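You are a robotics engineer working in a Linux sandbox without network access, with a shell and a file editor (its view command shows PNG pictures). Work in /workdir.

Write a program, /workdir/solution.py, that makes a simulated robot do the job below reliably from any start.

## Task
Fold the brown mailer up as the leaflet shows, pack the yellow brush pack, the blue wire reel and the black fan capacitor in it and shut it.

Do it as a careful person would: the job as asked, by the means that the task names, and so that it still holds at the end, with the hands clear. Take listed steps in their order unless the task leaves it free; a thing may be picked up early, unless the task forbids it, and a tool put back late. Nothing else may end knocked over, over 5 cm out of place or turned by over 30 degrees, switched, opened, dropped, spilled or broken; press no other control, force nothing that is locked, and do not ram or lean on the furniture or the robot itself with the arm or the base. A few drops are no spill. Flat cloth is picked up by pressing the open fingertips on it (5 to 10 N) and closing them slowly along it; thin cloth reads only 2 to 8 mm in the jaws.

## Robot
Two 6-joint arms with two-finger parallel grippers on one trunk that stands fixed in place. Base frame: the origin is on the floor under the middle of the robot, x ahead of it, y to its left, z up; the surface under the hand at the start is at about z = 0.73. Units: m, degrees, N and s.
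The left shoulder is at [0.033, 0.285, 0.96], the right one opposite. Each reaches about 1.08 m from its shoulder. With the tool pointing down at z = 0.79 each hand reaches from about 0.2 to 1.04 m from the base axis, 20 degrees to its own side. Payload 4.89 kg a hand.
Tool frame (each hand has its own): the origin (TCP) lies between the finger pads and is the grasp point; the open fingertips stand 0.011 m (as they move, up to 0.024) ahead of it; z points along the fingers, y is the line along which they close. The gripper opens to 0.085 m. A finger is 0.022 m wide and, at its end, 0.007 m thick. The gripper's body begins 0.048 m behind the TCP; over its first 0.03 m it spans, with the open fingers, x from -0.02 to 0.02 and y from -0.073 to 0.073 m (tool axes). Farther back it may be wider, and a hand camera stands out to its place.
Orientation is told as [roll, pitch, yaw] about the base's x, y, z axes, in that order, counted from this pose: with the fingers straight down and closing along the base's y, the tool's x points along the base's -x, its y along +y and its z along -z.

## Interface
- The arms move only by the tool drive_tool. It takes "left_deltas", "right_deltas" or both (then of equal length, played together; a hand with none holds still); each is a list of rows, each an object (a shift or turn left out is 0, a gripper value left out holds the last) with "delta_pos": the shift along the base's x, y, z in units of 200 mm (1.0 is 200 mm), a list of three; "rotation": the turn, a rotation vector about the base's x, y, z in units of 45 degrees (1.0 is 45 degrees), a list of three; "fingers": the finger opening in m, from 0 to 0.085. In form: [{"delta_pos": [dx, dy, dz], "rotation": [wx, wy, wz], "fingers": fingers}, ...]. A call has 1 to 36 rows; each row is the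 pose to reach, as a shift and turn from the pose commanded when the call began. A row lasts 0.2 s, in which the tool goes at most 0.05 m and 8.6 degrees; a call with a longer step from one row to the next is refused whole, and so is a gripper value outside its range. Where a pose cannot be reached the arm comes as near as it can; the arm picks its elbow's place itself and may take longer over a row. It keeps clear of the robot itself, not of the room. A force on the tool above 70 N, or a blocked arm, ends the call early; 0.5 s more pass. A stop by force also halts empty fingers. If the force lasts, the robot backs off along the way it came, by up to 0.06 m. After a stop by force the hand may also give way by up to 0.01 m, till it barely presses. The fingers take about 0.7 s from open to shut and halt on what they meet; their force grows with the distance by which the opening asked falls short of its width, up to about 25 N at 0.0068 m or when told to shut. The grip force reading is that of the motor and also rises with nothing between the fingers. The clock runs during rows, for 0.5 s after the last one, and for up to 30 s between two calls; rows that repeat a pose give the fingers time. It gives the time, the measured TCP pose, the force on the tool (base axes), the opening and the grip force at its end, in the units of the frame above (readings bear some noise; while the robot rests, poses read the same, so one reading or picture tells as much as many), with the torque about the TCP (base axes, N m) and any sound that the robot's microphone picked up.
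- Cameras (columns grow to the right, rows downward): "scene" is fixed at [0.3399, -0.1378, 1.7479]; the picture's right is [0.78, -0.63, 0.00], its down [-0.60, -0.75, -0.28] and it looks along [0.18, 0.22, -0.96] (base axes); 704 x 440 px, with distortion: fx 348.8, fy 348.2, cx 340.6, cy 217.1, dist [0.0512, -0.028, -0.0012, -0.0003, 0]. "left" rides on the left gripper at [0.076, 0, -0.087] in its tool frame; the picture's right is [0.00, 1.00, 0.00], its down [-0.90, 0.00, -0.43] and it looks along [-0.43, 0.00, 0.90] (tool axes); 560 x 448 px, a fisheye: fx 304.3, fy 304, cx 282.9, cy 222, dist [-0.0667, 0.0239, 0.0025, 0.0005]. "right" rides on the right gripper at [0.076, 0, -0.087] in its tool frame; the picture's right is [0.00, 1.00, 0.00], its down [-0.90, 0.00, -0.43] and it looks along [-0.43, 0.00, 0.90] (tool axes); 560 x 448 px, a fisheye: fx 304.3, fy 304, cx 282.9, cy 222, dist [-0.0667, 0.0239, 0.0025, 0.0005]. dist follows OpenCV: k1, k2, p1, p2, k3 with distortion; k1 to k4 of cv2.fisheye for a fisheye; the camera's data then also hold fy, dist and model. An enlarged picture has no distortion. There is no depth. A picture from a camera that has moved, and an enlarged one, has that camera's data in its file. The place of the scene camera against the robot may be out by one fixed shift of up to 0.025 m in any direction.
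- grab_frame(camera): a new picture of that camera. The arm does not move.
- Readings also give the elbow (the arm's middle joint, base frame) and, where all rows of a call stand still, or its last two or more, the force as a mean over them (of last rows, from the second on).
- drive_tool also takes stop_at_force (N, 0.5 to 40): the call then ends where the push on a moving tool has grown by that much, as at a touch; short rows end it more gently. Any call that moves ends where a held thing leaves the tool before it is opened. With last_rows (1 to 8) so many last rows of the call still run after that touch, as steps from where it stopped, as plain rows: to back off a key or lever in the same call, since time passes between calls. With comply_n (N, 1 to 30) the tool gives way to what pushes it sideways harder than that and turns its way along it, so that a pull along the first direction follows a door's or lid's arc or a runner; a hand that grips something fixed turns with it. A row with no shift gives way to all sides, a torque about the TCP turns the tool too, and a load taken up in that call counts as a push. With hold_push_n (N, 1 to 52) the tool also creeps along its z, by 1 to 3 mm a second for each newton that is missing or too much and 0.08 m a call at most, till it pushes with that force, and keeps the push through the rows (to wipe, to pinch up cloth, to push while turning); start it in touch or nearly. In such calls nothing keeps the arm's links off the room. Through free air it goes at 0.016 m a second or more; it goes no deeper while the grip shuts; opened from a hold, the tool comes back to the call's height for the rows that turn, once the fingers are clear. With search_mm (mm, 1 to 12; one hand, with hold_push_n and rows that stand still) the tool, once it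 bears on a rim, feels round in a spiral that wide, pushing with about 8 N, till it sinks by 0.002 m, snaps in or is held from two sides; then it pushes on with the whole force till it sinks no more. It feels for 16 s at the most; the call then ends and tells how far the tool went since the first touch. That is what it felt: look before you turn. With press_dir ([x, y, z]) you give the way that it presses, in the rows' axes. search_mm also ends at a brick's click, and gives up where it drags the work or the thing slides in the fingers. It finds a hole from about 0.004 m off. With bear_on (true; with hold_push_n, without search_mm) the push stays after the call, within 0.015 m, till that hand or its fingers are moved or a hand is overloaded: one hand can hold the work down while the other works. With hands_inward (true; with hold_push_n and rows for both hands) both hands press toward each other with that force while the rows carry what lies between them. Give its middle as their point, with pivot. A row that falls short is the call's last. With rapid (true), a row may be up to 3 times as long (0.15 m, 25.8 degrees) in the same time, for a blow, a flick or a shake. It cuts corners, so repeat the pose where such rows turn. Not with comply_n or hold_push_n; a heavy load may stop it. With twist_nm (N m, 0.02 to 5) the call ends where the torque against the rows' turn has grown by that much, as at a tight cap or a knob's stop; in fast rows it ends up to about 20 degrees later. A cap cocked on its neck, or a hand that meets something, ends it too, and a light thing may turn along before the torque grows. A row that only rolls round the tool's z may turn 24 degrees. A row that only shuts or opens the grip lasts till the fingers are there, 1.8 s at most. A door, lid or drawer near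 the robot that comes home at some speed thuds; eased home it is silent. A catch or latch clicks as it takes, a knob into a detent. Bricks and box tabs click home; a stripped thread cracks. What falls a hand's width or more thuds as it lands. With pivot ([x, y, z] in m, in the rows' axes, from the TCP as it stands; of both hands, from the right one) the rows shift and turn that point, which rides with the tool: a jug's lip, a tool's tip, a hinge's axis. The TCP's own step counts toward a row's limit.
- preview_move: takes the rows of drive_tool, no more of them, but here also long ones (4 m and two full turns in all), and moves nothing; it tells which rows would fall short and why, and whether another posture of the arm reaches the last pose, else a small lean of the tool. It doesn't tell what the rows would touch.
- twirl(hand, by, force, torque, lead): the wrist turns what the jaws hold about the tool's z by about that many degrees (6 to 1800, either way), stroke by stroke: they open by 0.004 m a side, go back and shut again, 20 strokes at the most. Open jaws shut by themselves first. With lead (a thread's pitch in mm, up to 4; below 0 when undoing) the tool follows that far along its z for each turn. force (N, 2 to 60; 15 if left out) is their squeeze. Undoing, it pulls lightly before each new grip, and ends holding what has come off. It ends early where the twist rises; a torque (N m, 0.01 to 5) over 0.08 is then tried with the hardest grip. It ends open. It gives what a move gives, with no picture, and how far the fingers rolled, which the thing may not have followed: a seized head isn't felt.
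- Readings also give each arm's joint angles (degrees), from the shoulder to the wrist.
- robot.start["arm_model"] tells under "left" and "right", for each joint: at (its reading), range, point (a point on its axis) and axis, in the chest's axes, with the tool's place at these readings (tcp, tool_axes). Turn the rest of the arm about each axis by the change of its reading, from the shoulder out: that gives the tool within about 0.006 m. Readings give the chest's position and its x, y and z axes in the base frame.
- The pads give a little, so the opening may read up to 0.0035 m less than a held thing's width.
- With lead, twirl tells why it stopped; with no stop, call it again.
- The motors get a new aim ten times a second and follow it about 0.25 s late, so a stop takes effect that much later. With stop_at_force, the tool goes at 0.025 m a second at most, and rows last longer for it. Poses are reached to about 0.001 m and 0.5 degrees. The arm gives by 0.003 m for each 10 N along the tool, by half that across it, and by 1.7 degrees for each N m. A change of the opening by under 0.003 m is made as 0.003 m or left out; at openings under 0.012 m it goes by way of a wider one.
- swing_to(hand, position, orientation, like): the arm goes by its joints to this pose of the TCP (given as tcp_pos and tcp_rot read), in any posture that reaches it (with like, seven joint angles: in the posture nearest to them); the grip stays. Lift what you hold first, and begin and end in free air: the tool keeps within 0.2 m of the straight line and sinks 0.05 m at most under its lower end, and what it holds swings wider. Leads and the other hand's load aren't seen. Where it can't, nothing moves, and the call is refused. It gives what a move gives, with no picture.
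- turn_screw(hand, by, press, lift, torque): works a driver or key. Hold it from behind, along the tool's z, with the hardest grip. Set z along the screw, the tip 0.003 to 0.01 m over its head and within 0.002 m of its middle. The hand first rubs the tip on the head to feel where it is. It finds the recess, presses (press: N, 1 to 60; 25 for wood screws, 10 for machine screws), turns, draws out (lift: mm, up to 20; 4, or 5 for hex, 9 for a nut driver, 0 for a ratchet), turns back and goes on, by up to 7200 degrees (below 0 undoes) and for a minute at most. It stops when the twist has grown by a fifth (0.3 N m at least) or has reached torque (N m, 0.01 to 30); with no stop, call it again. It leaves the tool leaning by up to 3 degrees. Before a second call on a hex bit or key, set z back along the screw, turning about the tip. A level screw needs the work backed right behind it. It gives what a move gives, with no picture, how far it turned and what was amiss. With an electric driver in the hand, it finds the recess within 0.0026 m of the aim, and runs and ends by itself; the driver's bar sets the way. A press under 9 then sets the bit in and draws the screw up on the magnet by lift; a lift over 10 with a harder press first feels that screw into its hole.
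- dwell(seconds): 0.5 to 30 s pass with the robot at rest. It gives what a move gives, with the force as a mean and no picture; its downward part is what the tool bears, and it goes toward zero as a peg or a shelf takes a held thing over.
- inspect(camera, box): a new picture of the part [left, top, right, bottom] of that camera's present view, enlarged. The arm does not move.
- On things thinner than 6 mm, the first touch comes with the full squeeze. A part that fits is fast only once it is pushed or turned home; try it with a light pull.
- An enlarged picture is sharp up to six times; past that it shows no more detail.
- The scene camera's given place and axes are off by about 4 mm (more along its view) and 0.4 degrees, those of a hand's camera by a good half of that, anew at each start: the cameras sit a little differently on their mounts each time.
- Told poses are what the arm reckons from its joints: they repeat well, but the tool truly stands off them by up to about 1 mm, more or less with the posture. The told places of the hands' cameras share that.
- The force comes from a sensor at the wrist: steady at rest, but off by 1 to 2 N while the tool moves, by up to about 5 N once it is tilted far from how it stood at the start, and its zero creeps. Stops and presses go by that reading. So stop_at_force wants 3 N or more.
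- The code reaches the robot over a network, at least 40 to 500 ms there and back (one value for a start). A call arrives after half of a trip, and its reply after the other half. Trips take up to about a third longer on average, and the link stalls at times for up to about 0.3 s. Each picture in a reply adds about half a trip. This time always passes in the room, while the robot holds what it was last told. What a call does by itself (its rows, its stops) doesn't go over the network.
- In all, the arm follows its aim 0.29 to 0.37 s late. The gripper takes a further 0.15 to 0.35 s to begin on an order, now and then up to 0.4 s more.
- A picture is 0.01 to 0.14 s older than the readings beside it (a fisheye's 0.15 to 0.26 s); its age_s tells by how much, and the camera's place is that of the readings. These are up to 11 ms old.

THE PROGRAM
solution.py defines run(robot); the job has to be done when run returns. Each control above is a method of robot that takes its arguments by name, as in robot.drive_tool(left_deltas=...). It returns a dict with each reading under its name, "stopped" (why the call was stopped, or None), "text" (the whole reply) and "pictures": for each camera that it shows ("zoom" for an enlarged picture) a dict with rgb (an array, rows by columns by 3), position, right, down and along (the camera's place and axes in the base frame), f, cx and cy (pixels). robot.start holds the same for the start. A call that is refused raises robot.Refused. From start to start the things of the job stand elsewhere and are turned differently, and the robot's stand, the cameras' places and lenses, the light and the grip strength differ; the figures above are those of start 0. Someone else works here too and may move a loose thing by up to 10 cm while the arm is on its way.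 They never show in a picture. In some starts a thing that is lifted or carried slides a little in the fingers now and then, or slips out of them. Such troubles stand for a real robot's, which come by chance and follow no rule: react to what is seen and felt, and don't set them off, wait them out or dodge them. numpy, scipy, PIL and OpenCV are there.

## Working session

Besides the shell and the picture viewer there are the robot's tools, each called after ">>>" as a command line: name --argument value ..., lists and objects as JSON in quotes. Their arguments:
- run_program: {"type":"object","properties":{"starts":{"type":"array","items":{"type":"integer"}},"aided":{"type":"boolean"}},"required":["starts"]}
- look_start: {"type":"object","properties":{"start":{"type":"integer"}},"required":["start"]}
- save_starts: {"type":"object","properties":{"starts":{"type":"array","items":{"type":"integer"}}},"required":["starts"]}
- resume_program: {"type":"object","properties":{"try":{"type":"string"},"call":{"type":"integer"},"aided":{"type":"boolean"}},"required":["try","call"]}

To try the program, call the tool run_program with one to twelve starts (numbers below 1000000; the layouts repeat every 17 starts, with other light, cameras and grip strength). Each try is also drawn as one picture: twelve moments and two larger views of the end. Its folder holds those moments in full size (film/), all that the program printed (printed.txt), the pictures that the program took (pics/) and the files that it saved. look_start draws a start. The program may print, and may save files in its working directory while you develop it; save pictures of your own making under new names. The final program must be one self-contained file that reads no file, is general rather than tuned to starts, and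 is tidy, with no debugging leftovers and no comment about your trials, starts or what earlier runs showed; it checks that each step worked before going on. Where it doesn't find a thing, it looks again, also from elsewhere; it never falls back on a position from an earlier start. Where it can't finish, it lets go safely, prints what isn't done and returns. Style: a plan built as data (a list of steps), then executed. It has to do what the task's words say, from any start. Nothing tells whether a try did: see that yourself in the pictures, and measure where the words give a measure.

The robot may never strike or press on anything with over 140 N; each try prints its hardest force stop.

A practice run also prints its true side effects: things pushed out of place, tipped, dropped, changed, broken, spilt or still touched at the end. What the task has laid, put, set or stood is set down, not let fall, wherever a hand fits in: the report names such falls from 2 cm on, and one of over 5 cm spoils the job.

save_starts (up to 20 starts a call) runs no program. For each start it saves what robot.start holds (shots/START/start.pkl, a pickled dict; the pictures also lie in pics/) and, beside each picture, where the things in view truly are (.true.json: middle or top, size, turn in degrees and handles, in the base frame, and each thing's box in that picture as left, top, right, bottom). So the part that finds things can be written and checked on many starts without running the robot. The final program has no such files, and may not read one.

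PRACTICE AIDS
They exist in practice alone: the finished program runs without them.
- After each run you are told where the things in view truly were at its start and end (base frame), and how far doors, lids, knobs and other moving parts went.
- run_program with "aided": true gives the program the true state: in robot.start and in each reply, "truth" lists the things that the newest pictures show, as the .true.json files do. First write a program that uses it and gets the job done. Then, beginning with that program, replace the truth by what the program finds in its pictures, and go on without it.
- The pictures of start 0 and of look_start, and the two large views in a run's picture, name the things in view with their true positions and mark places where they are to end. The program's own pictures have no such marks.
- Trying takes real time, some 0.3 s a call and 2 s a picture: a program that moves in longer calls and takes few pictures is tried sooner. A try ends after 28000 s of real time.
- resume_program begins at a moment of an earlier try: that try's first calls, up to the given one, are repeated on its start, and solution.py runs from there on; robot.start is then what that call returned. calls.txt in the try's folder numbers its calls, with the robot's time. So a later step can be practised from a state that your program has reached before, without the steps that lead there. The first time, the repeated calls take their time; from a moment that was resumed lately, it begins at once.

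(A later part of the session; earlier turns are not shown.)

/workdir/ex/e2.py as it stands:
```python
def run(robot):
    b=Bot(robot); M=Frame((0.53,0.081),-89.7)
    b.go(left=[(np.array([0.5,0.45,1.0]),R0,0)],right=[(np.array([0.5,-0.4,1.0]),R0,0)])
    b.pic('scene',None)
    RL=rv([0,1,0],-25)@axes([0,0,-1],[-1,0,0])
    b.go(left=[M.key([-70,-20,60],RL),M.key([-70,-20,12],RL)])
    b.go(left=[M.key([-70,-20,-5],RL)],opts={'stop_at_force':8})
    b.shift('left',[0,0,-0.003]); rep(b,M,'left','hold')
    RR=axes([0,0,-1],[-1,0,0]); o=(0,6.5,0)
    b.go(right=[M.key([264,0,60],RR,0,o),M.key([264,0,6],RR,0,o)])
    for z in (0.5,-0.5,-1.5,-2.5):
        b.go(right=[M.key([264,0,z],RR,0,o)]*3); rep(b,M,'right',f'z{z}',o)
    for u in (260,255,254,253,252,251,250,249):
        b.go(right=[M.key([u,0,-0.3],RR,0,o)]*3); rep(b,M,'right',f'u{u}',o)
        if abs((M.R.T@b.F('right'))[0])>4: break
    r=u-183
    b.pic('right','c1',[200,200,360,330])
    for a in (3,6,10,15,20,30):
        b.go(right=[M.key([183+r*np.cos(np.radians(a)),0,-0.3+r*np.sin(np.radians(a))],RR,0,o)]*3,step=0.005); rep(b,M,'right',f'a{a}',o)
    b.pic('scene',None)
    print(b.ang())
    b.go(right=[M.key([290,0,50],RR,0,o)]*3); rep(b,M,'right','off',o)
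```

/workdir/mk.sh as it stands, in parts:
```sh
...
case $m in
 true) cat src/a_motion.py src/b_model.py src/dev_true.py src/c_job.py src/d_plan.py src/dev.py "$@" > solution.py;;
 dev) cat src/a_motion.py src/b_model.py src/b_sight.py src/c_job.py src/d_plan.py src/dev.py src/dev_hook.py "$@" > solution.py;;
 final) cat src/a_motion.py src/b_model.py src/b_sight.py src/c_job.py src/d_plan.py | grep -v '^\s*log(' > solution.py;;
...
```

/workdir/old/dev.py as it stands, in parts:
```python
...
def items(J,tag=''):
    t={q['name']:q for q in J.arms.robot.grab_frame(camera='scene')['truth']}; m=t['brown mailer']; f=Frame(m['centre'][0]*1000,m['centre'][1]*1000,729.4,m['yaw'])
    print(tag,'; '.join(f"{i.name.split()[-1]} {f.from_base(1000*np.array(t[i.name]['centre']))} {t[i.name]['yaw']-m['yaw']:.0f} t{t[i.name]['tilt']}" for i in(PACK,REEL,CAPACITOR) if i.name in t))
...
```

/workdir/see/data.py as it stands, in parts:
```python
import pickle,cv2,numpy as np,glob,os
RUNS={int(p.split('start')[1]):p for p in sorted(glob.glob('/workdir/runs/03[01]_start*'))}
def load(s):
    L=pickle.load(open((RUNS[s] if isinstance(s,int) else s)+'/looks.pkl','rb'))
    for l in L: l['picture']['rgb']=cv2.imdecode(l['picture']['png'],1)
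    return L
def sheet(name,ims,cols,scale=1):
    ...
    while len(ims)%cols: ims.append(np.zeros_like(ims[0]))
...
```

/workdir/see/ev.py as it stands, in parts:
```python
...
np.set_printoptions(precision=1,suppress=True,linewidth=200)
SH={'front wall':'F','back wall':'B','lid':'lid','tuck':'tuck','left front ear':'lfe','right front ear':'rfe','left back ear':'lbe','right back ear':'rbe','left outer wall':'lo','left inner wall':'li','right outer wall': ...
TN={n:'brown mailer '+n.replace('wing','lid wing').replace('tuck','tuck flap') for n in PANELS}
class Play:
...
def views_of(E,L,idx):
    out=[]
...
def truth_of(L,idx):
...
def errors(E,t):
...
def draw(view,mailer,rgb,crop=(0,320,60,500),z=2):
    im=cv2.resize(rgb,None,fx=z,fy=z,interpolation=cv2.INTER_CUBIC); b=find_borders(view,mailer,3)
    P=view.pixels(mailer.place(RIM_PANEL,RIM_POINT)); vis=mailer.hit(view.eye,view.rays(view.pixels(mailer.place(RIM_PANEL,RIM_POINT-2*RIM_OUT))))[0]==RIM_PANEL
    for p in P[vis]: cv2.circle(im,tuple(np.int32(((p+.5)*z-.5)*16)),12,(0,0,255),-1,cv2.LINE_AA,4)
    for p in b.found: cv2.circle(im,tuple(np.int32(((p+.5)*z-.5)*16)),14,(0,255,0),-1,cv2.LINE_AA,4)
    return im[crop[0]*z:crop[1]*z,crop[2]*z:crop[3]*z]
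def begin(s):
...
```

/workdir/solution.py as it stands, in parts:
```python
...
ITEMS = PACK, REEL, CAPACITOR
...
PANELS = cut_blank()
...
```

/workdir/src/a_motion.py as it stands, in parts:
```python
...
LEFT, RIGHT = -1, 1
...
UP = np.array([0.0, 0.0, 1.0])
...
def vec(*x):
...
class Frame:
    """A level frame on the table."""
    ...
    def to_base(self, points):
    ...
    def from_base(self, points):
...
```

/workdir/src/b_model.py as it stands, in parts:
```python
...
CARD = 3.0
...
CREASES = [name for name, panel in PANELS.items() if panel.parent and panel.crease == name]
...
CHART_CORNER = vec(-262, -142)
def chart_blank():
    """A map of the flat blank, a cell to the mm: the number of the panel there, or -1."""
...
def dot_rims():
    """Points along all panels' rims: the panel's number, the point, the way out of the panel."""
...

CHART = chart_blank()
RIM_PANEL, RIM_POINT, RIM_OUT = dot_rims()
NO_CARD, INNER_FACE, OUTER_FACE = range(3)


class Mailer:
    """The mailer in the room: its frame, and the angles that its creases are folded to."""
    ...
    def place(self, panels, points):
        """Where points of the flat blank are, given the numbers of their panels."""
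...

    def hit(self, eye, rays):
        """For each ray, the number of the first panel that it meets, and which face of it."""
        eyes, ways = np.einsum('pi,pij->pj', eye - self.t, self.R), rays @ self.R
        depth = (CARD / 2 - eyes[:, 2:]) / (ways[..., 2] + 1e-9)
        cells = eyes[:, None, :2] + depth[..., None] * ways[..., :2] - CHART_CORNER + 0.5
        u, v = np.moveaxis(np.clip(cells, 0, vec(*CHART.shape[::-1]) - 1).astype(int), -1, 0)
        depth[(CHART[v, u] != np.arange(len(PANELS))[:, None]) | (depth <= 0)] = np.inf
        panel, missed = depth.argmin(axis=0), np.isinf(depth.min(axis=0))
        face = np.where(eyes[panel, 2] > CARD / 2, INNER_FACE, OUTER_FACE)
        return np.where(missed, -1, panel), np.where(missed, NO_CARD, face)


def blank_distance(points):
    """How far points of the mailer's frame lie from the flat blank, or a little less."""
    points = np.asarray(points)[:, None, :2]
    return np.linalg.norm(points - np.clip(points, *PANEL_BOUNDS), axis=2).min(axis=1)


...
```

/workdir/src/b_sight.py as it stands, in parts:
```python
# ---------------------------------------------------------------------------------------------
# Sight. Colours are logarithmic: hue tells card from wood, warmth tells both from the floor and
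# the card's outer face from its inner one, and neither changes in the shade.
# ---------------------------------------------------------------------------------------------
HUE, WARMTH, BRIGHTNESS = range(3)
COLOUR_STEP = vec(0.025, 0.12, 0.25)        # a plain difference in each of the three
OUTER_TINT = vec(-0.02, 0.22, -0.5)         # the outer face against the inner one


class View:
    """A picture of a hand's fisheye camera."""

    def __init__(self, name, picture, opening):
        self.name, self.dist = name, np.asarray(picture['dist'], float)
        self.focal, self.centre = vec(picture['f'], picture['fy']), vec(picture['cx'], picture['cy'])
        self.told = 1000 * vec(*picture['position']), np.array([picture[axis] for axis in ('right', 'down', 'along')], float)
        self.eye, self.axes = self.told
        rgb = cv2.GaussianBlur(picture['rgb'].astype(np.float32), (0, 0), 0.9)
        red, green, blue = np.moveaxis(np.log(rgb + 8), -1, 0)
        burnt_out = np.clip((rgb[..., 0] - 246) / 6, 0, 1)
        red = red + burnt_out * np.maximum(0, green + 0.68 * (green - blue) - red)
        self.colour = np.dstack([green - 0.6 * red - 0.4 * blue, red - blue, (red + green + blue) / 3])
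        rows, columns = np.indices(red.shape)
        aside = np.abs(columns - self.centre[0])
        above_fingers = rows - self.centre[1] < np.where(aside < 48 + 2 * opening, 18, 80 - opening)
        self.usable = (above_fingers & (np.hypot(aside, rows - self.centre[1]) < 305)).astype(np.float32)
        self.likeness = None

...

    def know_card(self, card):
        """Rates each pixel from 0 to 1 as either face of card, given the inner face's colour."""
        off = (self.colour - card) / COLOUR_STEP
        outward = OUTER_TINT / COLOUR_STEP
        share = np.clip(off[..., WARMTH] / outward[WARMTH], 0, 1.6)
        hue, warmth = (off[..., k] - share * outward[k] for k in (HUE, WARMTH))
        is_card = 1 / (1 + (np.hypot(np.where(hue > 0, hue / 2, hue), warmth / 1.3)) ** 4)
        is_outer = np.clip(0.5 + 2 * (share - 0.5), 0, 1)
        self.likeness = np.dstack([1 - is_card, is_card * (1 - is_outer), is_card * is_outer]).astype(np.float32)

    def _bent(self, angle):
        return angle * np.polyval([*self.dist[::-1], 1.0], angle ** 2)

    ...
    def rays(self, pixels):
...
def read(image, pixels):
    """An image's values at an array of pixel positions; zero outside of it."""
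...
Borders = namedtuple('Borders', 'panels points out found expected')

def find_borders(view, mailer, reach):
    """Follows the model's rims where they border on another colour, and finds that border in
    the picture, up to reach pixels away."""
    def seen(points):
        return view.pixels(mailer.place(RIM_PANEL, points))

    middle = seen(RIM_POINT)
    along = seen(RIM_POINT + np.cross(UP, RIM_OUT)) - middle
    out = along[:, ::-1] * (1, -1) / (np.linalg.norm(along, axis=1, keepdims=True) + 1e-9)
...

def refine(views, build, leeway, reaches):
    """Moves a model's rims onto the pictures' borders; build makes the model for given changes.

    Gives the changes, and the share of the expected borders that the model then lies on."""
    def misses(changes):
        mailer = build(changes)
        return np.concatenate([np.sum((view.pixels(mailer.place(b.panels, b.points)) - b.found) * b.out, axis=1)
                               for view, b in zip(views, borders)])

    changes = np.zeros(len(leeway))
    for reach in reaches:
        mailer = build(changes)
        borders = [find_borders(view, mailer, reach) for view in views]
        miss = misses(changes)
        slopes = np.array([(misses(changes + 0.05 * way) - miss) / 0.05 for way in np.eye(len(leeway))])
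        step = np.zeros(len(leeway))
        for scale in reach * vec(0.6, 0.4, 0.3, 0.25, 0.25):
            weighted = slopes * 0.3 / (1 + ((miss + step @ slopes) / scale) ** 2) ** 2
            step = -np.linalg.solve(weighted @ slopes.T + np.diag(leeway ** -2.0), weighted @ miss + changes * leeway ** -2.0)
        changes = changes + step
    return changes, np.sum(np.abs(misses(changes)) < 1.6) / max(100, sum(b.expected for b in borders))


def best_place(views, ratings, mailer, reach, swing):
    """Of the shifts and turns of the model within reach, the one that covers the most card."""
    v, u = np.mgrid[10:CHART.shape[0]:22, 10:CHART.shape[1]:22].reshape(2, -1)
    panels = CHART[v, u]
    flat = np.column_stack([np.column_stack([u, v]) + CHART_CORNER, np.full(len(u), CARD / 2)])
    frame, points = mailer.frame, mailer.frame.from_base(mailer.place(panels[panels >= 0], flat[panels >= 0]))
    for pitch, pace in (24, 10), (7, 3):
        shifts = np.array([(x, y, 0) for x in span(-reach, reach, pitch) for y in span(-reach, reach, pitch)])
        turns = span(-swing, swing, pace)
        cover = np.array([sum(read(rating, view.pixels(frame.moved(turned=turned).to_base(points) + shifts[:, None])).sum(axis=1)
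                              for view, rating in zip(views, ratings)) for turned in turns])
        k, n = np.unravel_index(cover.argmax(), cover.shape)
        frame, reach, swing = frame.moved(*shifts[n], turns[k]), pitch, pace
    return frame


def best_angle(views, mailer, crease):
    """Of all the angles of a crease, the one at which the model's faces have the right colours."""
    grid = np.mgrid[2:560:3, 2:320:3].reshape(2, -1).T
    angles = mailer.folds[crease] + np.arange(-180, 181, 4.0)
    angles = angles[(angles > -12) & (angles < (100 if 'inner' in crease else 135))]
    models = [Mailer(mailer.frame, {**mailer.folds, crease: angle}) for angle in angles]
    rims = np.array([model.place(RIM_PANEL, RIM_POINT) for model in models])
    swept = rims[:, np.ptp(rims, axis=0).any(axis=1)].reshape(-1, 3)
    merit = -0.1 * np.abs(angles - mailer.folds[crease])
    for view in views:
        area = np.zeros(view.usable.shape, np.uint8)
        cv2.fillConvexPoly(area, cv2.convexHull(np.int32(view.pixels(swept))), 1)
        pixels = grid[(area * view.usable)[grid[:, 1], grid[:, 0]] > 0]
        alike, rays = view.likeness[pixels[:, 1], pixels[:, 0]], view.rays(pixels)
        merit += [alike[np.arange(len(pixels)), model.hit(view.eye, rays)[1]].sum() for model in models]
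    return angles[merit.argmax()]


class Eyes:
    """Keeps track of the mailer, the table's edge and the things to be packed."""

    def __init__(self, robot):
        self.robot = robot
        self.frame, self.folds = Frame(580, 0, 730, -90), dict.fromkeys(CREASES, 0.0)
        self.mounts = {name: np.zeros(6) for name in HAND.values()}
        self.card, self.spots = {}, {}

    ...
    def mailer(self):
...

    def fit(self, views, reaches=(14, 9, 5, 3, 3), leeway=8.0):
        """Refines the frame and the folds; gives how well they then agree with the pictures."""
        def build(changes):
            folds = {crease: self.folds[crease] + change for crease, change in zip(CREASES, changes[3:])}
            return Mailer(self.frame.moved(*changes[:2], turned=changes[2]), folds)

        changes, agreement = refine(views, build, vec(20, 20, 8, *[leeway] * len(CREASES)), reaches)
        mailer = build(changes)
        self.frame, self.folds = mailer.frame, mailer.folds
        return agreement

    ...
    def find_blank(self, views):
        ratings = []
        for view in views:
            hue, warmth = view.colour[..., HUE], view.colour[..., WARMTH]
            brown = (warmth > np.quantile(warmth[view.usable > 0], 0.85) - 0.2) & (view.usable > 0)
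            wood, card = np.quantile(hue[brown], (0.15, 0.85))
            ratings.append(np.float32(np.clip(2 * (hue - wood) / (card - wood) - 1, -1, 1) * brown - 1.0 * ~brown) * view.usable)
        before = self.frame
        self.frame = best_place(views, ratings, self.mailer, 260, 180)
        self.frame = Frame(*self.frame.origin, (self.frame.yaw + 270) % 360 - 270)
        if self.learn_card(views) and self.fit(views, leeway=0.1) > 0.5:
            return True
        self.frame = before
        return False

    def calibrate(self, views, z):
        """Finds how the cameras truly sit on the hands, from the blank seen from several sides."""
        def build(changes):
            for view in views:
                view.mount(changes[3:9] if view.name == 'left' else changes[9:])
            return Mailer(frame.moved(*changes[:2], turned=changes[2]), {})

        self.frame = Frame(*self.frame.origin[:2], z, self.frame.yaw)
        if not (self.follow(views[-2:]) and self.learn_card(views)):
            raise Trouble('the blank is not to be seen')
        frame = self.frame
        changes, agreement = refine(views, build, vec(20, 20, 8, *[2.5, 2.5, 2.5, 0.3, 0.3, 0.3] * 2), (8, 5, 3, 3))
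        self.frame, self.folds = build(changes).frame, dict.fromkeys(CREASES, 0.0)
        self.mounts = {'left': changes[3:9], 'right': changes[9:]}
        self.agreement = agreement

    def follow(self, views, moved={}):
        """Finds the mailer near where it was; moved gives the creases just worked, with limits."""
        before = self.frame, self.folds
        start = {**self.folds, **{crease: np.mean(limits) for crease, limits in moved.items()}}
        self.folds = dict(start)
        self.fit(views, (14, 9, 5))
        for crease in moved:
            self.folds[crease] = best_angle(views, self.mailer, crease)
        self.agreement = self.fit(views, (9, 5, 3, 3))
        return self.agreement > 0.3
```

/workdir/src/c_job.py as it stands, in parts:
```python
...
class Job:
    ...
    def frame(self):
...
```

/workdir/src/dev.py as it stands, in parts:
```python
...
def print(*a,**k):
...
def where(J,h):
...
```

View /workdir/m1.png

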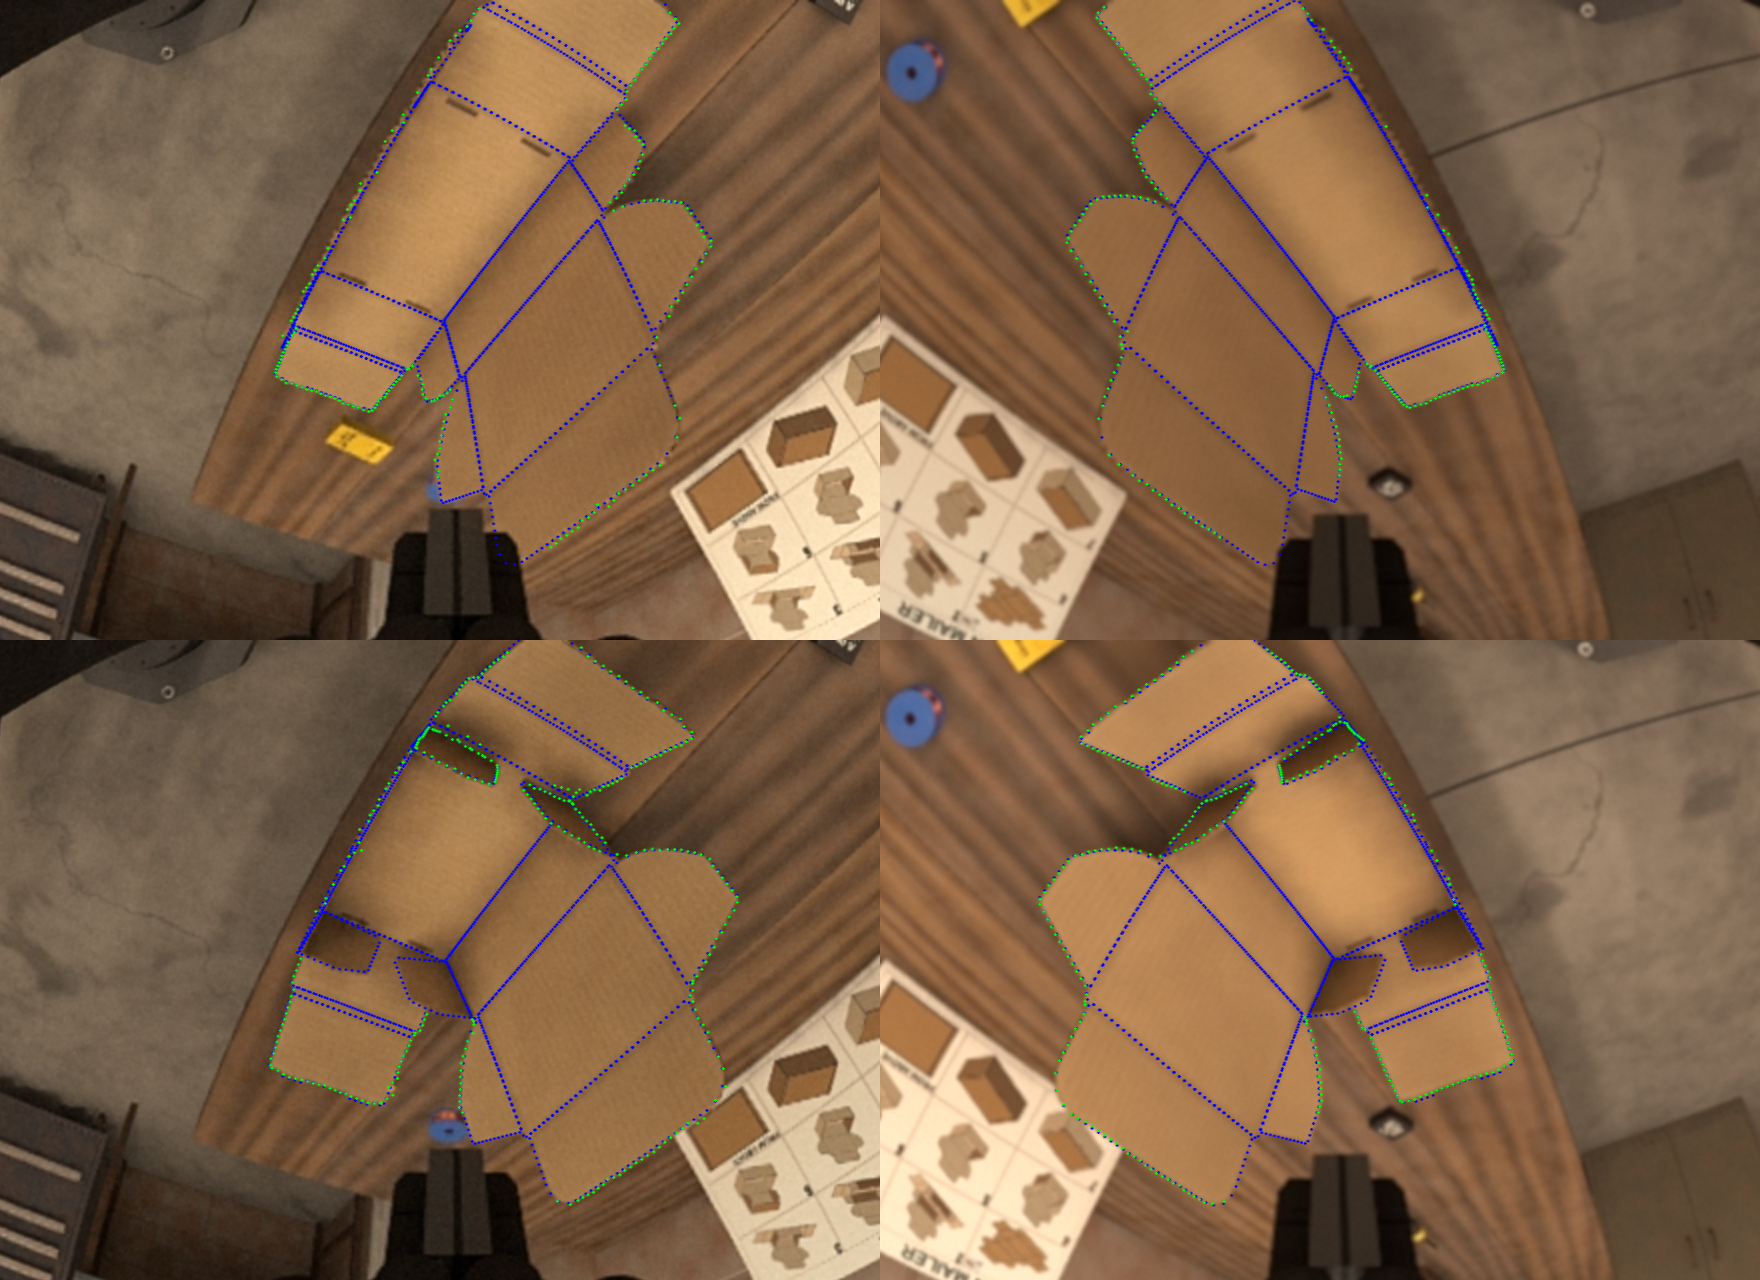

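```bash
cd /workdir/see; cat > e3.py <<'EOF'
from ev import *
T={}
for s in (0,2,6,7,9,14,15,16):
    L,E,V,ok,e0=begin(s)
    for i in range(10,len(L)-1,2):
        t=truth_of(L,[i,i+1]); m=t.get('brown mailer')
        if not m or m['tilt']>2: continue
        E.frame=Frame(m['centre'][0]*1000,m['centre'][1]*1000,729.3,m['yaw'])
        E.folds={**E.folds,**{c:t[TN[c]]['now'] for c in CREASES if TN[c] in t}}
        V=views_of(E,L,[i,i+1]); E.follow(V,{c:(E.folds[c],)*2 for c in ('front wall','back wall') if TN[c] not in t})
        if E.agreement<0.6: continue
        for v in V:
            g=np.mgrid[2:560:3,2:320:3].reshape(2,-1).T; g=g[v.usable[g[:,1],g[:,0]]>0]; M=E.mailer; p,f=M.hit(v.eye,v.rays(g))
            for k,n in enumerate(PANELS):
                q=g[p==k]
                if len(q)<40: continue
                face=f[p==k][0]; N=M.R[k][:,2]*(1 if face==1 else -1); c=np.median(v.colour[q[:,1],q[:,0]],0)-E.card[v.name]
                T.setdefault((n.replace('left ','').replace('right ',''),int(face),tuple(np.round(N*2).astype(int).tolist())),[]).append(c)
for k in sorted(T):
    if len(T[k])>2: print(k,len(T[k]),(np.median(T[k],0)*100).round(),(np.std(T[k],0)*100).round())
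EOF
python3 e3.py; ls ../runs/029_start4/film | head -20; python3 -c "
import cv2,glob,numpy as np
F=sorted(glob.glob('/workdir/runs/029_start4/film/*'));print(cv2.imread(F[0]).shape)"
```

```text
('back ear', 1, (-2, 0, 0)) 52 [ -2.   6. -25.] [1. 2. 7.]
('back ear', 1, (-2, 0, 1)) 28 [ -1.   6. -25.] [1. 1. 7.]
('back ear', 1, (-1, -2, 0)) 3 [ -2.  13. -54.] [ 0.  3. 13.]
('back ear', 1, (0, -2, 0)) 31 [ -3.  19. -65.] [0. 4. 9.]
('back ear', 1, (0, 0, 2)) 196 [-0. -1.  4.] [1. 2. 6.]
('back ear', 1, (0, 2, 0)) 38 [ -3.  16. -61.] [1. 3. 6.]
('back ear', 2, (0, -2, 0)) 33 [ -3.  20. -63.] [ 1.  4. 13.]
('back ear', 2, (0, 2, 0)) 28 [ -3.  24. -83.] [1. 3. 6.]
('back wall', 1, (-2, 0, 0)) 38 [ -2.   7. -26.] [1. 2. 7.]
('back wall', 1, (-2, 0, 1)) 78 [ -1.   6. -23.] [1. 2. 8.]
('back wall', 1, (0, 0, 2)) 98 [ 0. -1.  6.] [1. 2. 5.]
('base', 1, (0, 0, 2)) 214 [-0.  1. -3.] [1. 3. 9.]
('front ear', 1, (0, -2, 0)) 34 [ -3.  18. -67.] [ 1.  4. 10.]
('front ear', 1, (0, 0, 2)) 228 [-0. -1.  3.] [1. 2. 6.]
('front ear', 1, (0, 2, 0)) 37 [ -3.  16. -68.] [1. 3. 5.]
('front ear', 1, (1, 2, 0)) 3 [ -2.  14. -73.] [0. 0. 9.]
('front ear', 2, (0, -2, 0)) 32 [ -3.  20. -67.] [ 1.  4. 14.]
('front ear', 2, (0, 2, 0)) 33 [ -3.  22. -83.] [1. 3. 8.]
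('front wall', 1, (0, 0, 2)) 114 [ 0. -0.  2.] [1. 2. 6.]
('front wall', 1, (2, 0, 0)) 33 [ -3.   7. -45.] [0. 3. 6.]
('inner wall', 1, (0, -1, 1)) 34 [ -0.   2. -11.] [1. 1. 6.]
('inner wall', 1, (0, -1, 2)) 18 [ -0.   1. -10.] [1. 1. 8.]
('inner wall', 1, (0, 0, 2)) 340 [-0.  0. -3.] [0. 1. 6.]
('inner wall', 1, (0, 1, 1)) 16 [ -0.   3. -14.] [1. 2. 6.]
('inner wall', 1, (0, 2, -1)) 3 [  -1.   31. -117.] [ 1.  2. 10.]
('inner wall', 2, (0, -2, 1)) 6 [ -2.  15. -34.] [ 1.  4. 24.]
('lid', 1, (-2, 0, 0)) 84 [ -1.   6. -25.] [1. 2. 7.]
('lid', 1, (-2, 0, 1)) 32 [ -0.   3. -15.] [1. 2. 6.]
('lid', 1, (0, 0, 2)) 98 [ 0. -0.  4.] [1. 2. 5.]
('outer wall', 1, (0, -1, 1)) 34 [ -1.   3. -19.] [1. 1. 8.]
('outer wall', 1, (0, -1, 2)) 18 [ -1.   2. -19.] [1. 2. 8.]
('outer wall', 1, (0, 0, 2)) 344 [-0.  0.  0.] [1. 2. 7.]
('outer wall', 1, (0, 1, 1)) 13 [ -1.   2. -20.] [ 1.  1. 15.]
('outer wall', 1, (0, 1, 2)) 6 [ -2.   6. -25.] [0. 3. 7.]
('outer wall', 1, (0, 2, 1)) 3 [ -2.   4. -76.] [ 1.  4. 14.]
('tuck', 1, (-2, 0, 0)) 84 [ -1.   5. -27.] [1. 2. 8.]
('tuck', 1, (-2, 0, 1)) 32 [ -0.   3. -15.] [1. 2. 6.]
('tuck', 1, (-1, 0, 2)) 6 [-0.  0.  3.] [1. 1. 5.]
('tuck', 1, (0, 0, 2)) 92 [-0. -0.  3.] [1. 1. 5.]
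('wall top', 1, (0, 0, 2)) 30 [-1. -0. -6.] [1. 1. 5.]
('wing', 1, (-2, 0, 0)) 167 [ -1.   5. -22.] [1. 2. 7.]
('wing', 1, (-2, 0, 1)) 64 [ -0.   3. -13.] [1. 2. 6.]
('wing', 1, (0, 0, 2)) 196 [-0. -2.  7.] [1. 2. 5.]
00_243s.png
01_277s.png
02_324s.png
03_355s.png
04_366s.png
05_391s.png
06_412s.png
07_439s.png
08_478s.png
09_482s.png
10_543s.png
11_544s.png
(400, 640, 3)
```

```bash
cd /workdir && python3 - <<'EOF'
p='src/b_model.py'; s=open(p).read()
s=s.replace('''CHART = chart_blank()
RIM_PANEL, RIM_POINT, RIM_OUT = dot_rims()
NO_CARD, INNER_FACE, OUTER_FACE = range(3)
''','''def dot_faces():
    """Points spread over all panels: the panel's number, the point."""
    v, u = np.mgrid[6:CHART.shape[0]:13, 5:CHART.shape[1]:13].reshape(2, -1)
    points = np.column_stack([np.column_stack([u, v]) + CHART_CORNER, np.full(len(u), CARD / 2)])
    return CHART[v, u][CHART[v, u] >= 0], points[CHART[v, u] >= 0]


CHART = chart_blank()
RIM_PANEL, RIM_POINT, RIM_OUT = dot_rims()
FACE_PANEL, FACE_POINT = dot_faces()
''')
a=s.index("    def hit(self"); b=s.index("def blank_distance")
s=s[:a]+'''    def hit(self, eye, rays):
        """For each ray, the number of the first panel that it meets, or -1."""
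        eyes, ways = np.einsum('pi,pij->pj', eye - self.t, self.R), rays @ self.R
        depth = (CARD / 2 - eyes[:, 2:]) / (ways[..., 2] + 1e-9)
        cells = eyes[:, None, :2] + depth[..., None] * ways[..., :2] - CHART_CORNER + 0.5
        u, v = np.moveaxis(np.clip(cells, 0, vec(*CHART.shape[::-1]) - 1).astype(int), -1, 0)
        depth[(CHART[v, u] != np.arange(len(PANELS))[:, None]) | (depth <= 0)] = np.inf
        return np.where(np.isinf(depth.min(axis=0)), -1, depth.argmin(axis=0))


'''+s[b:]
open(p,'w').write(s)

p='src/b_sight.py'; s=open(p).read()
s=s.replace('''# Sight. Colours are logarithmic: hue tells card from wood, warmth tells both from the floor and
# the card's outer face from its inner one, and neither changes in the shade.''','''# Sight. Colours are logarithmic: hue tells card from wood, and warmth tells both from the floor.
# Panels that face away from the light look warmer, which tells one panel from another.''')
s=s.replace("OUTER_TINT = vec(-0.02, 0.22, -0.5)         # the outer face against the inner one","SHADE_HUE = -0.12                           # how the card's hue goes with its warmth in the shade")
a=s.index("    def know_card"); b=s.index("    def _bent")
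s=s[:a]+'''    def know_card(self, card):
        """Rates each pixel from 0 to 1 as card, given the colour of card that lies flat."""
        self.tint = self.colour - np.float32(card)
        shade = np.clip(self.tint[..., WARMTH], 0, 0.35)
        hue = (self.tint[..., HUE] - SHADE_HUE * shade) / COLOUR_STEP[HUE]
        warmth = (self.tint[..., WARMTH] - shade) / COLOUR_STEP[WARMTH]
        self.is_card = np.float32(1 / (1 + np.hypot(np.where(hue > 0, hue / 2, hue), warmth / 1.3) ** 4))

'''+s[b:]
s=s.replace("self.likeness = None","self.tint = self.is_card = None")
a=s.index("def find_borders"); b=s.index("def refine")
s=s[:a]+'''def panel_warmth(view, mailer):
    """The warmth of each panel in a picture, NaN where little of it shows; the last is for none."""
    pixels = view.pixels(mailer.place(FACE_PANEL, FACE_POINT))
    shows = (mailer.hit(view.eye, view.rays(pixels)) == FACE_PANEL) & (read(view.usable * view.is_card, pixels) > 0.5)
    warmth = read(view.colour, pixels)[:, WARMTH]
    groups = [warmth[shows & (FACE_PANEL == number)] for number in range(len(PANELS) + 1)]
    return np.array([np.median(group) if len(group) > 3 else np.nan for group in groups])


def find_borders(view, mailer, reach):
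    """Follows the model's rims where they border on another colour, and finds that border in
    the picture, up to reach pixels away."""
    def seen(points):
        return view.pixels(mailer.place(RIM_PANEL, points))

    middle = seen(RIM_POINT)
    along = seen(RIM_POINT + np.cross(UP, RIM_OUT)) - middle
    out = along[:, ::-1] * (1, -1) / (np.linalg.norm(along, axis=1, keepdims=True) + 1e-9)
    outward, upward = (np.sum((seen(RIM_POINT + way) - middle) * out, axis=1) for way in (RIM_OUT, UP))
    out *= np.sign(outward)[:, None]
    panel, beyond, farther = (mailer.hit(view.eye, view.rays(middle + k * out)) for k in (-2.5, 2.5, 5))
    warmth = panel_warmth(view, mailer)
    contrast = warmth[panel] - warmth[beyond]
    facing = np.einsum('pi,pi->p', view.eye - mailer.t, mailer.R[:, :, 2])[RIM_PANEL]
    points = RIM_POINT + np.outer(np.sign(np.where(beyond < 0, outward * upward, facing)), CARD / 2 * UP)
    rim = seen(points)
    keep = ((panel == RIM_PANEL) & (beyond == farther) & ((beyond < 0) | (np.abs(contrast) > 0.09))
            & (read(view.usable, rim[:, None] + [[-4], [4]] * out[:, None]).min(axis=1) > 0.9))
    if not keep.any():
        return Borders(RIM_PANEL[:0], points[:0], out[:0], rim[:0], 0)
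    rim, out, beyond, contrast = rim[keep], out[keep], beyond[keep, None], contrast[keep, None]
    offsets = np.arange(-reach - 3, reach + 4.0)
    across = rim[:, None] + offsets[:, None] * out[:, None]
    colour, is_card = read(view.colour, across), read(view.is_card, across)
    alike = np.where(beyond < 0, is_card, np.clip((colour[..., WARMTH] - warmth[beyond]) / contrast, 0, 1))
    drop = cv2.filter2D(np.float32(alike), -1, np.float32([[1, 1, 1, 0, -1, -1, -1]]) / 3) * read(view.usable, across)
    best = 3 + (drop * np.exp(-(offsets / (1.5 * reach)) ** 2))[:, 3:-3].argmax(axis=1)
    change = np.sum(np.gradient(colour / COLOUR_STEP, axis=1) ** 2, axis=2)
    weight = change * (np.abs(offsets - offsets[best, None]) < 2.5) + 1e-9
    found = rim + (weight @ offsets / weight.sum(axis=1))[:, None] * out
    clear = drop[np.arange(len(rim)), best] > 0.4
    return Borders(RIM_PANEL[keep][clear], points[keep][clear], out[clear], found[clear], len(rim))


'''+s[b:]
a=s.index("    v, u = np.mgrid[10"); b=s.index("    for pitch, pace")
s=s[:a]+"    frame, points = mailer.frame, mailer.frame.from_base(mailer.place(FACE_PANEL[::3], FACE_POINT[::3]))\n"+s[b:]
a=s.index("def best_angle"); b=s.index("class Eyes")
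s=s[:a]+'''def best_angle(views, mailer, crease):
    """Of all the angles of a crease, the one at which the model covers just the card, with each
    panel of one shade."""
    def merit_of(panels):
        means = np.bincount(panels + 1, is_card * warmth) / (np.bincount(panels + 1, is_card) + 1e-9)
        even = 1 / (1 + ((warmth - means[panels + 1]) / 0.09) ** 2)
        return np.sum(np.where(panels < 0, 1 - is_card, is_card * (0.3 + 0.7 * even)))

    grid = np.mgrid[2:560:3, 2:320:3].reshape(2, -1).T
    angles = mailer.folds[crease] + np.arange(-180, 181, 4.0)
    angles = angles[(angles > -12) & (angles < (100 if 'inner' in crease else 135))]
    models = [Mailer(mailer.frame, {**mailer.folds, crease: angle}) for angle in angles]
    rims = np.array([model.place(RIM_PANEL, RIM_POINT) for model in models])
    swept = rims[:, np.ptp(rims, axis=0).any(axis=1)].reshape(-1, 3)
    merit = -0.1 * np.abs(angles - mailer.folds[crease])
    for view in views:
        area = np.zeros(view.usable.shape, np.uint8)
        cv2.fillConvexPoly(area, cv2.convexHull(np.int32(view.pixels(swept))), 1)
        columns, rows = grid[(area * view.usable)[grid[:, 1], grid[:, 0]] > 0].T
        is_card, warmth = view.is_card[rows, columns], view.colour[rows, columns, WARMTH]
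        rays = view.rays(np.column_stack([columns, rows]))
        merit += [merit_of(model.hit(view.eye, rays)) for model in models]
    return angles[merit.argmax()]


'''+s[b:]
s=s.replace("def fit(self, views, reaches=(14, 9, 5, 3, 3), leeway=8.0):","def fit(self, views, reaches=(14, 9, 5, 3, 3)):")
s=s.replace("        changes, agreement = refine(views, build, vec(20, 20, 8, *[leeway] * len(CREASES)), reaches)",
"""        standing = self.folds['back wall'] > 5
        leeway = [5.0 if abs(self.folds[crease]) > 5 or (standing and crease == 'lid') else 0.01 for crease in CREASES]
        changes, agreement = refine(views, build, vec(20, 20, 8, *leeway), reaches)""")
s=s.replace("self.fit(views, leeway=0.1)","self.fit(views)")
open(p,'w').write(s)
p='see/ev.py'; s=open(p).read()
s=s.replace("RIM_OUT))))[0]==RIM_PANEL","RIM_OUT))))==RIM_PANEL")
open(p,'w').write(s)
EOF
cd see; OMP_NUM_THREADS=1 python3 e2.py
```

```text
drag agree 0.83..0.99 0.1s
     x -1.7..1.3 y -1.3..1.0 yaw -0.7..0.6
raise the back wall agree 0.83..0.98 0.3s
     x -1.5..0.9 y -1.4..1.0 yaw -0.6..0.5 lid 0.2..2.1
raise the front wall agree 0.65..0.89 0.2s
     x -5.1..0.4 y -1.0..1.1 yaw -0.8..0.5 F 0.2..29.4 lid 0.6..5.8
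turn in the right ears agree 0.86..0.96 0.1s
     x -1.4..1.6 y -1.1..1.0 yaw -0.5..0.3 F -1.4..1.5 lid -0.4..2.6 rfe -0.7..2.0 rbe -0.1..2.3
turn in the left ears agree 0.87..0.96 0.1s
     x -1.7..1.1 y -1.1..1.0 yaw -0.6..0.6 lid -1.4..2.1 lfe 0.4..2.9 rfe 0.4..2.1 lbe -0.0..2.2 rbe -0.4..2.3
raise the left outer wall agree 0.88..0.94 0.2s
     x -1.9..0.7 y -1.9..0.4 yaw -0.5..0.5 lid -1.3..2.4 rfe 0.2..2.4 rbe 0.4..3.7 lo 1.4..2.5
raise the right outer wall agree 0.86..0.93 0.2s
     x -2.4..0.4 y -1.1..1.5 yaw -0.2..0.5 lid -1.0..1.8 rfe -0.4..1.8 lbe -0.1..1.6 rbe 0.5..1.6
roll down the right inner wall agree 0.04..0.89 0.2s
     x -5.2..135.5 y -76.3..71.8 yaw -63.1..1.9 F -1.7..4.5 B -17.3..-16.7 lid -3.8..11.3 lfe 0.1..3.3 rfe 0.5..18.3 lbe -0.3..18.2 rbe 0.2..1.9 ro -1.3..39.7 ri -55.8..19.9
```

```bash
cd /workdir && python3 - <<'EOF'
p='src/b_sight.py'; s=open(p).read()
a=s.index("    def follow(self")
s=s[:a]+'''    def refold(self, views, creases):
        """Tries all angles of these creases; gives how well the model then agrees with the pictures."""
        self.fit(views, (14, 9, 5))
        for crease in creases:
            self.folds = {**self.folds, crease: best_angle(views, self.mailer, crease)}
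        return self.fit(views, (9, 5, 3, 3))

    def follow(self, views, worked):
        """Finds the mailer anew; worked gives the creases that were just folded, with their limits.

        It tries what is likely first, then other folds, then other places."""
        before = self.frame, self.folds
        likely = {**self.folds, **{crease: np.mean(limits) for crease, limits in worked.items()}}
        best = 0.0, *before
        for attempt in range(6):
            if attempt in (0, 2, 4):
                self.frame, self.folds = before[0], before[1] if attempt == 4 else likely
            if attempt >= 2:
                ratings = [(2 * view.is_card - 1) * view.usable for view in views]
                self.frame = best_place(views, ratings, self.mailer, 140, 70)
            best = max(best, (self.refold(views, CREASES if attempt else worked), self.frame, self.folds), key=lambda b: b[0])
            if best[0] > WELL_SEEN:
                break
        self.agreement = best[0]; self.attempts = attempt
        self.frame, self.folds = best[1:] if best[0] > BARELY_SEEN else before
        return best[0] > BARELY_SEEN
'''
s=s.replace("self.follow(views[-2:])","self.follow(views[-2:], {})")
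s=s.replace("merit = -0.1 * np.abs","merit = -0.5 * np.abs")
s=s.replace("\n\n\nclass View:","\nWELL_SEEN, BARELY_SEEN = 0.8, 0.6           # shares of the model's borders found in the pictures\n\n\nclass View:",1)
open(p,'w').write(s)
EOF
cd see; cat > e4.py <<'EOF'
from ev import *
import multiprocessing as mp
cv2.setNumThreads(1)
def one(s):
    L,E,V,ok,e0=begin(s); out=[]; ims=[]
    i0=[i for i,l in enumerate(L) if l.get('tag')=='RAISE THE LEFT OUTER WALL'][0]+1
    t=truth_of(L,range(i0-4,i0+2)); m=t['brown mailer']; E.frame=Frame(m['centre'][0]*1000,m['centre'][1]*1000,729.3,m['yaw'])
    E.folds.update({'front wall':80,'back wall':66,'lid':4,**{c:90 for c in CREASES if 'ear' in c},**{c:41 for c in CREASES if 'outer' in c}})
    for i in range(i0,len(L)-1,2):
        t=truth_of(L,[i,i+1]); V=views_of(E,L,[i,i+1]); t0=time.time(); ok=E.follow(V,{} if i==i0 else {'right outer wall':(84,96),'right inner wall':(84,96)}); e=errors(E,t)
        if i>i0: out.append(f"{s} {i} {ok} a{E.agreement:.2f} n{E.attempts} {time.time()-t0:.1f}s t{t.get('brown mailer',{}).get('tilt')} "+' '.join(f'{k}{v:+.0f}' for k,v in e.items() if abs(v)>(1.9 if k in 'xyaw' else 4)))
        if E.agreement<0.8 and i>i0: ims+=[draw(V[1],E.mailer,L[i+1]['picture']['rgb'],z=1)]
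    return out,ims
if __name__=='__main__':
    R=mp.Pool(2).map(one,[0,2,3,6,7,9,11,14,15,16])
    for o,_ in R: print('\n'.join(o))
    sheet('/workdir/m1.png',sum([r[1] for r in R],[])[:12],4)
EOF
OMP_NUM_THREADS=1 python3 e4.py;  OMP_NUM_THREADS=1 python3 e2.py | grep -A1 "front wall"; OMP_NUM_THREADS=1 python3 e4.py >/dev/null
```

```text
0 36 False a0.06 n5 3.0s t26 x+137 y+73 yaw-60 B-16 lbe+14 ro-47 ri-90
0 38 False a0.12 n5 3.8s t24 x+142 y+230 yaw-120 B-16 lbe+8 ro-47 ri-90
2 32 True a0.89 n0 0.2s t0 
2 34 True a0.89 n0 0.2s t0 rfe+6
3 32 True a0.91 n2 1.8s t0 tuck-5
3 34 True a0.92 n0 0.1s t0 tuck-5
6 32 True a0.89 n0 0.1s t0 
6 34 True a0.85 n0 0.1s t0 
7 32 False a0.13 n5 3.0s t26 x+140 y+65 yaw-60 B-17 lbe+16 ro-47 ri-90
7 34 False a0.09 n5 2.4s t75 x+399 y+269 yaw-247
9 38 True a0.88 n0 0.2s t0 
9 40 True a0.90 n0 0.2s t0 
11 30 True a0.70 n5 4.3s t0 x-3
11 32 True a0.92 n0 0.1s t0 
14 30 True a0.89 n2 1.7s t0 li-5
14 32 True a0.91 n0 0.1s t0 li-5
15 40 True a0.84 n1 0.9s t0 tuck-5
15 42 True a0.89 n0 0.1s t0 tuck-5 rbe+8
16 34 True a0.70 n5 4.1s t0 
16 36 True a0.85 n0 0.1s t0 
raise the front wall agree 0.68..0.90 5.3s
     x -5.1..0.6 y -1.0..1.1 yaw -0.8..0.5 F -1.1..21.6 lid 0.6..5.8 tuck -5.4..-1.3 lfe 0.8..4.9 rw -4.6..-0.2
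```

View /workdir/m1.png

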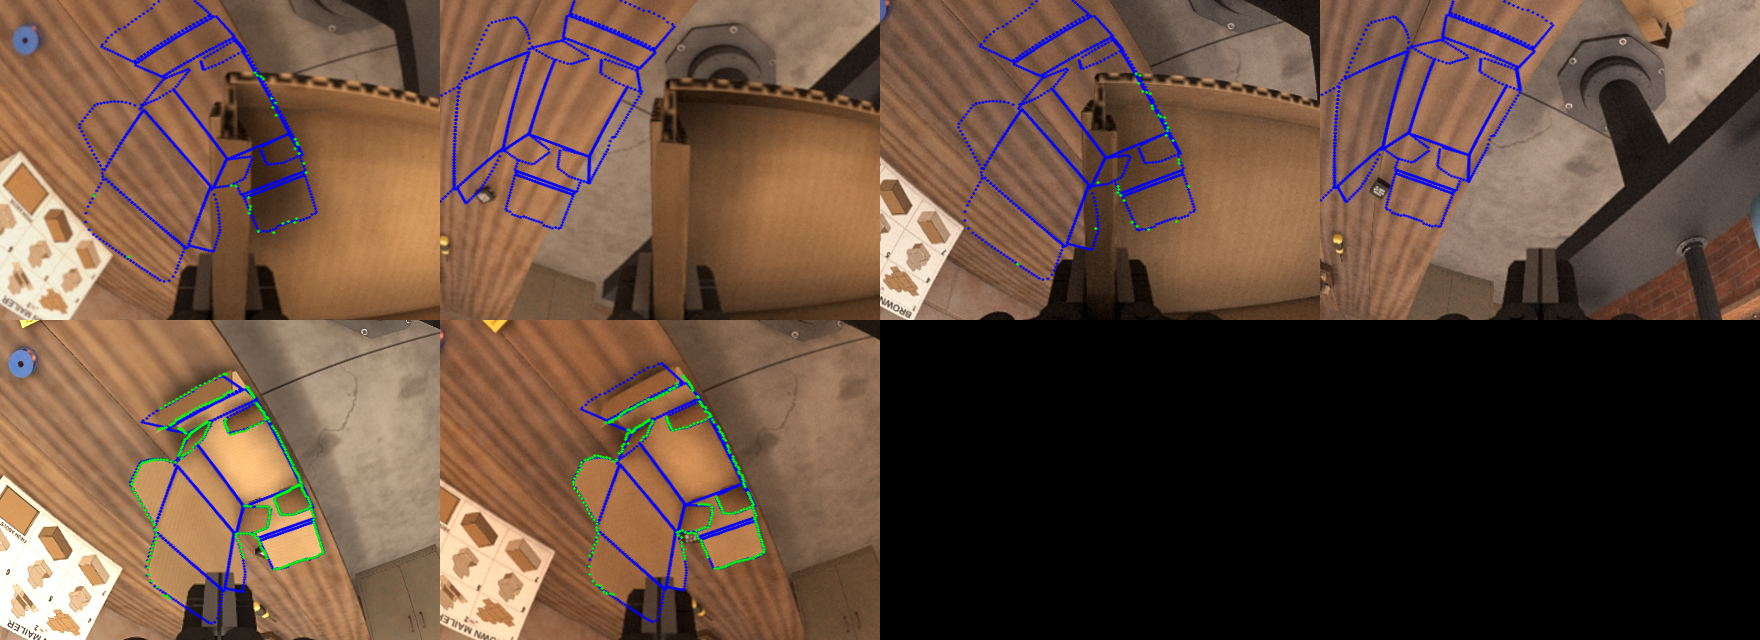

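```bash
cd /workdir/see; cat > e5.py <<'EOF'
from ev import *
ims=[];T={}
for s in (0,2,6,7,14,12):
    L,E,V,ok,e0=begin(s); t=truth_of(L,range(0,10))
    for it in ITEMS:
        c=1000*np.array(t[it.name]['centre']); k=min(range(6),key=lambda k:np.linalg.norm(V[k].eye-c)+1000*(read(V[k].usable,V[k].pixels(c)[None])[0]<1)); v=V[k]
        p=v.pixels(c); crop=lambda im:cv2.resize(cv2.getRectSubPix(im,(70,70),tuple(map(float,p))),None,fx=2,fy=2,interpolation=cv2.INTER_CUBIC)
        ims.append(crop(L[4+k]['picture']['rgb'])); ims.append(np.clip(128+128*crop(np.float32(v.tint))/[0.3,1.5,2],0,255).astype(np.uint8))
        F=Frame(*c[:2],729.3,t[it.name]['yaw']); q=v.pixels(F.to_base([(u*it.width,w*it.length,it.height) for u in np.linspace(-.3,.3,7) for w in np.linspace(-.3,.3,7)]))
        print(s,it.name[:6],(100*np.quantile(read(np.float32(v.tint),q),(0.1,0.5,0.9),axis=0).T).round().astype(int).tolist(),end=' ')
    print()
sheet('/workdir/m1.png',ims,12)
EOF
python3 e5.py
```

```text
0 yellow [[13, 19, 22], [18, 25, 33], [-10, 7, 15]] 0 blue w [[-6, -1, 1], [-129, -122, -110], [-38, -25, -23]] 0 black  [[-4, -1, 0], [-48, -41, -33], [-35, -9, 15]] 
2 yellow [[25, 26, 27], [43, 53, 69], [-29, -6, 0]] 2 blue w [[-4, 0, 2], [-129, -122, 0], [-24, -15, 0]] 2 black  [[-2, 1, 2], [-51, -45, -32], [-65, -26, 3]] 
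6 yellow [[0, 0, 21], [24, 44, 52], [-25, 8, 11]] 6 blue w [[-4, 0, 1], [-122, -118, -102], [-27, -16, -14]] 6 black  [[-5, -3, -1], [-47, -39, -26], [-58, -17, 1]] 
7 yellow [[2, 2, 22], [48, 88, 92], [-18, 17, 22]] 7 blue w [[-5, -1, 2], [-133, -128, -117], [-55, -37, -34]] 7 black  [[-3, -2, 0], [-43, -38, -35], [-56, -21, 14]] 
14 yellow [[0, 23, 28], [0, 58, 69], [-16, 0, 2]] 14 blue w [[-6, -1, 2], [-137, -129, -109], [-41, -24, -20]] 14 black  [[-3, -2, 0], [-45, -41, -37], [-66, -24, -3]] 
12 yellow [[1, 2, 23], [43, 75, 84], [-12, 19, 23]] 12 blue w [[-6, -1, 1], [-131, -124, -108], [-32, -23, -21]] 12 black  [[-3, 0, 1], [-46, -42, -37], [-39, -9, 11]] 
```

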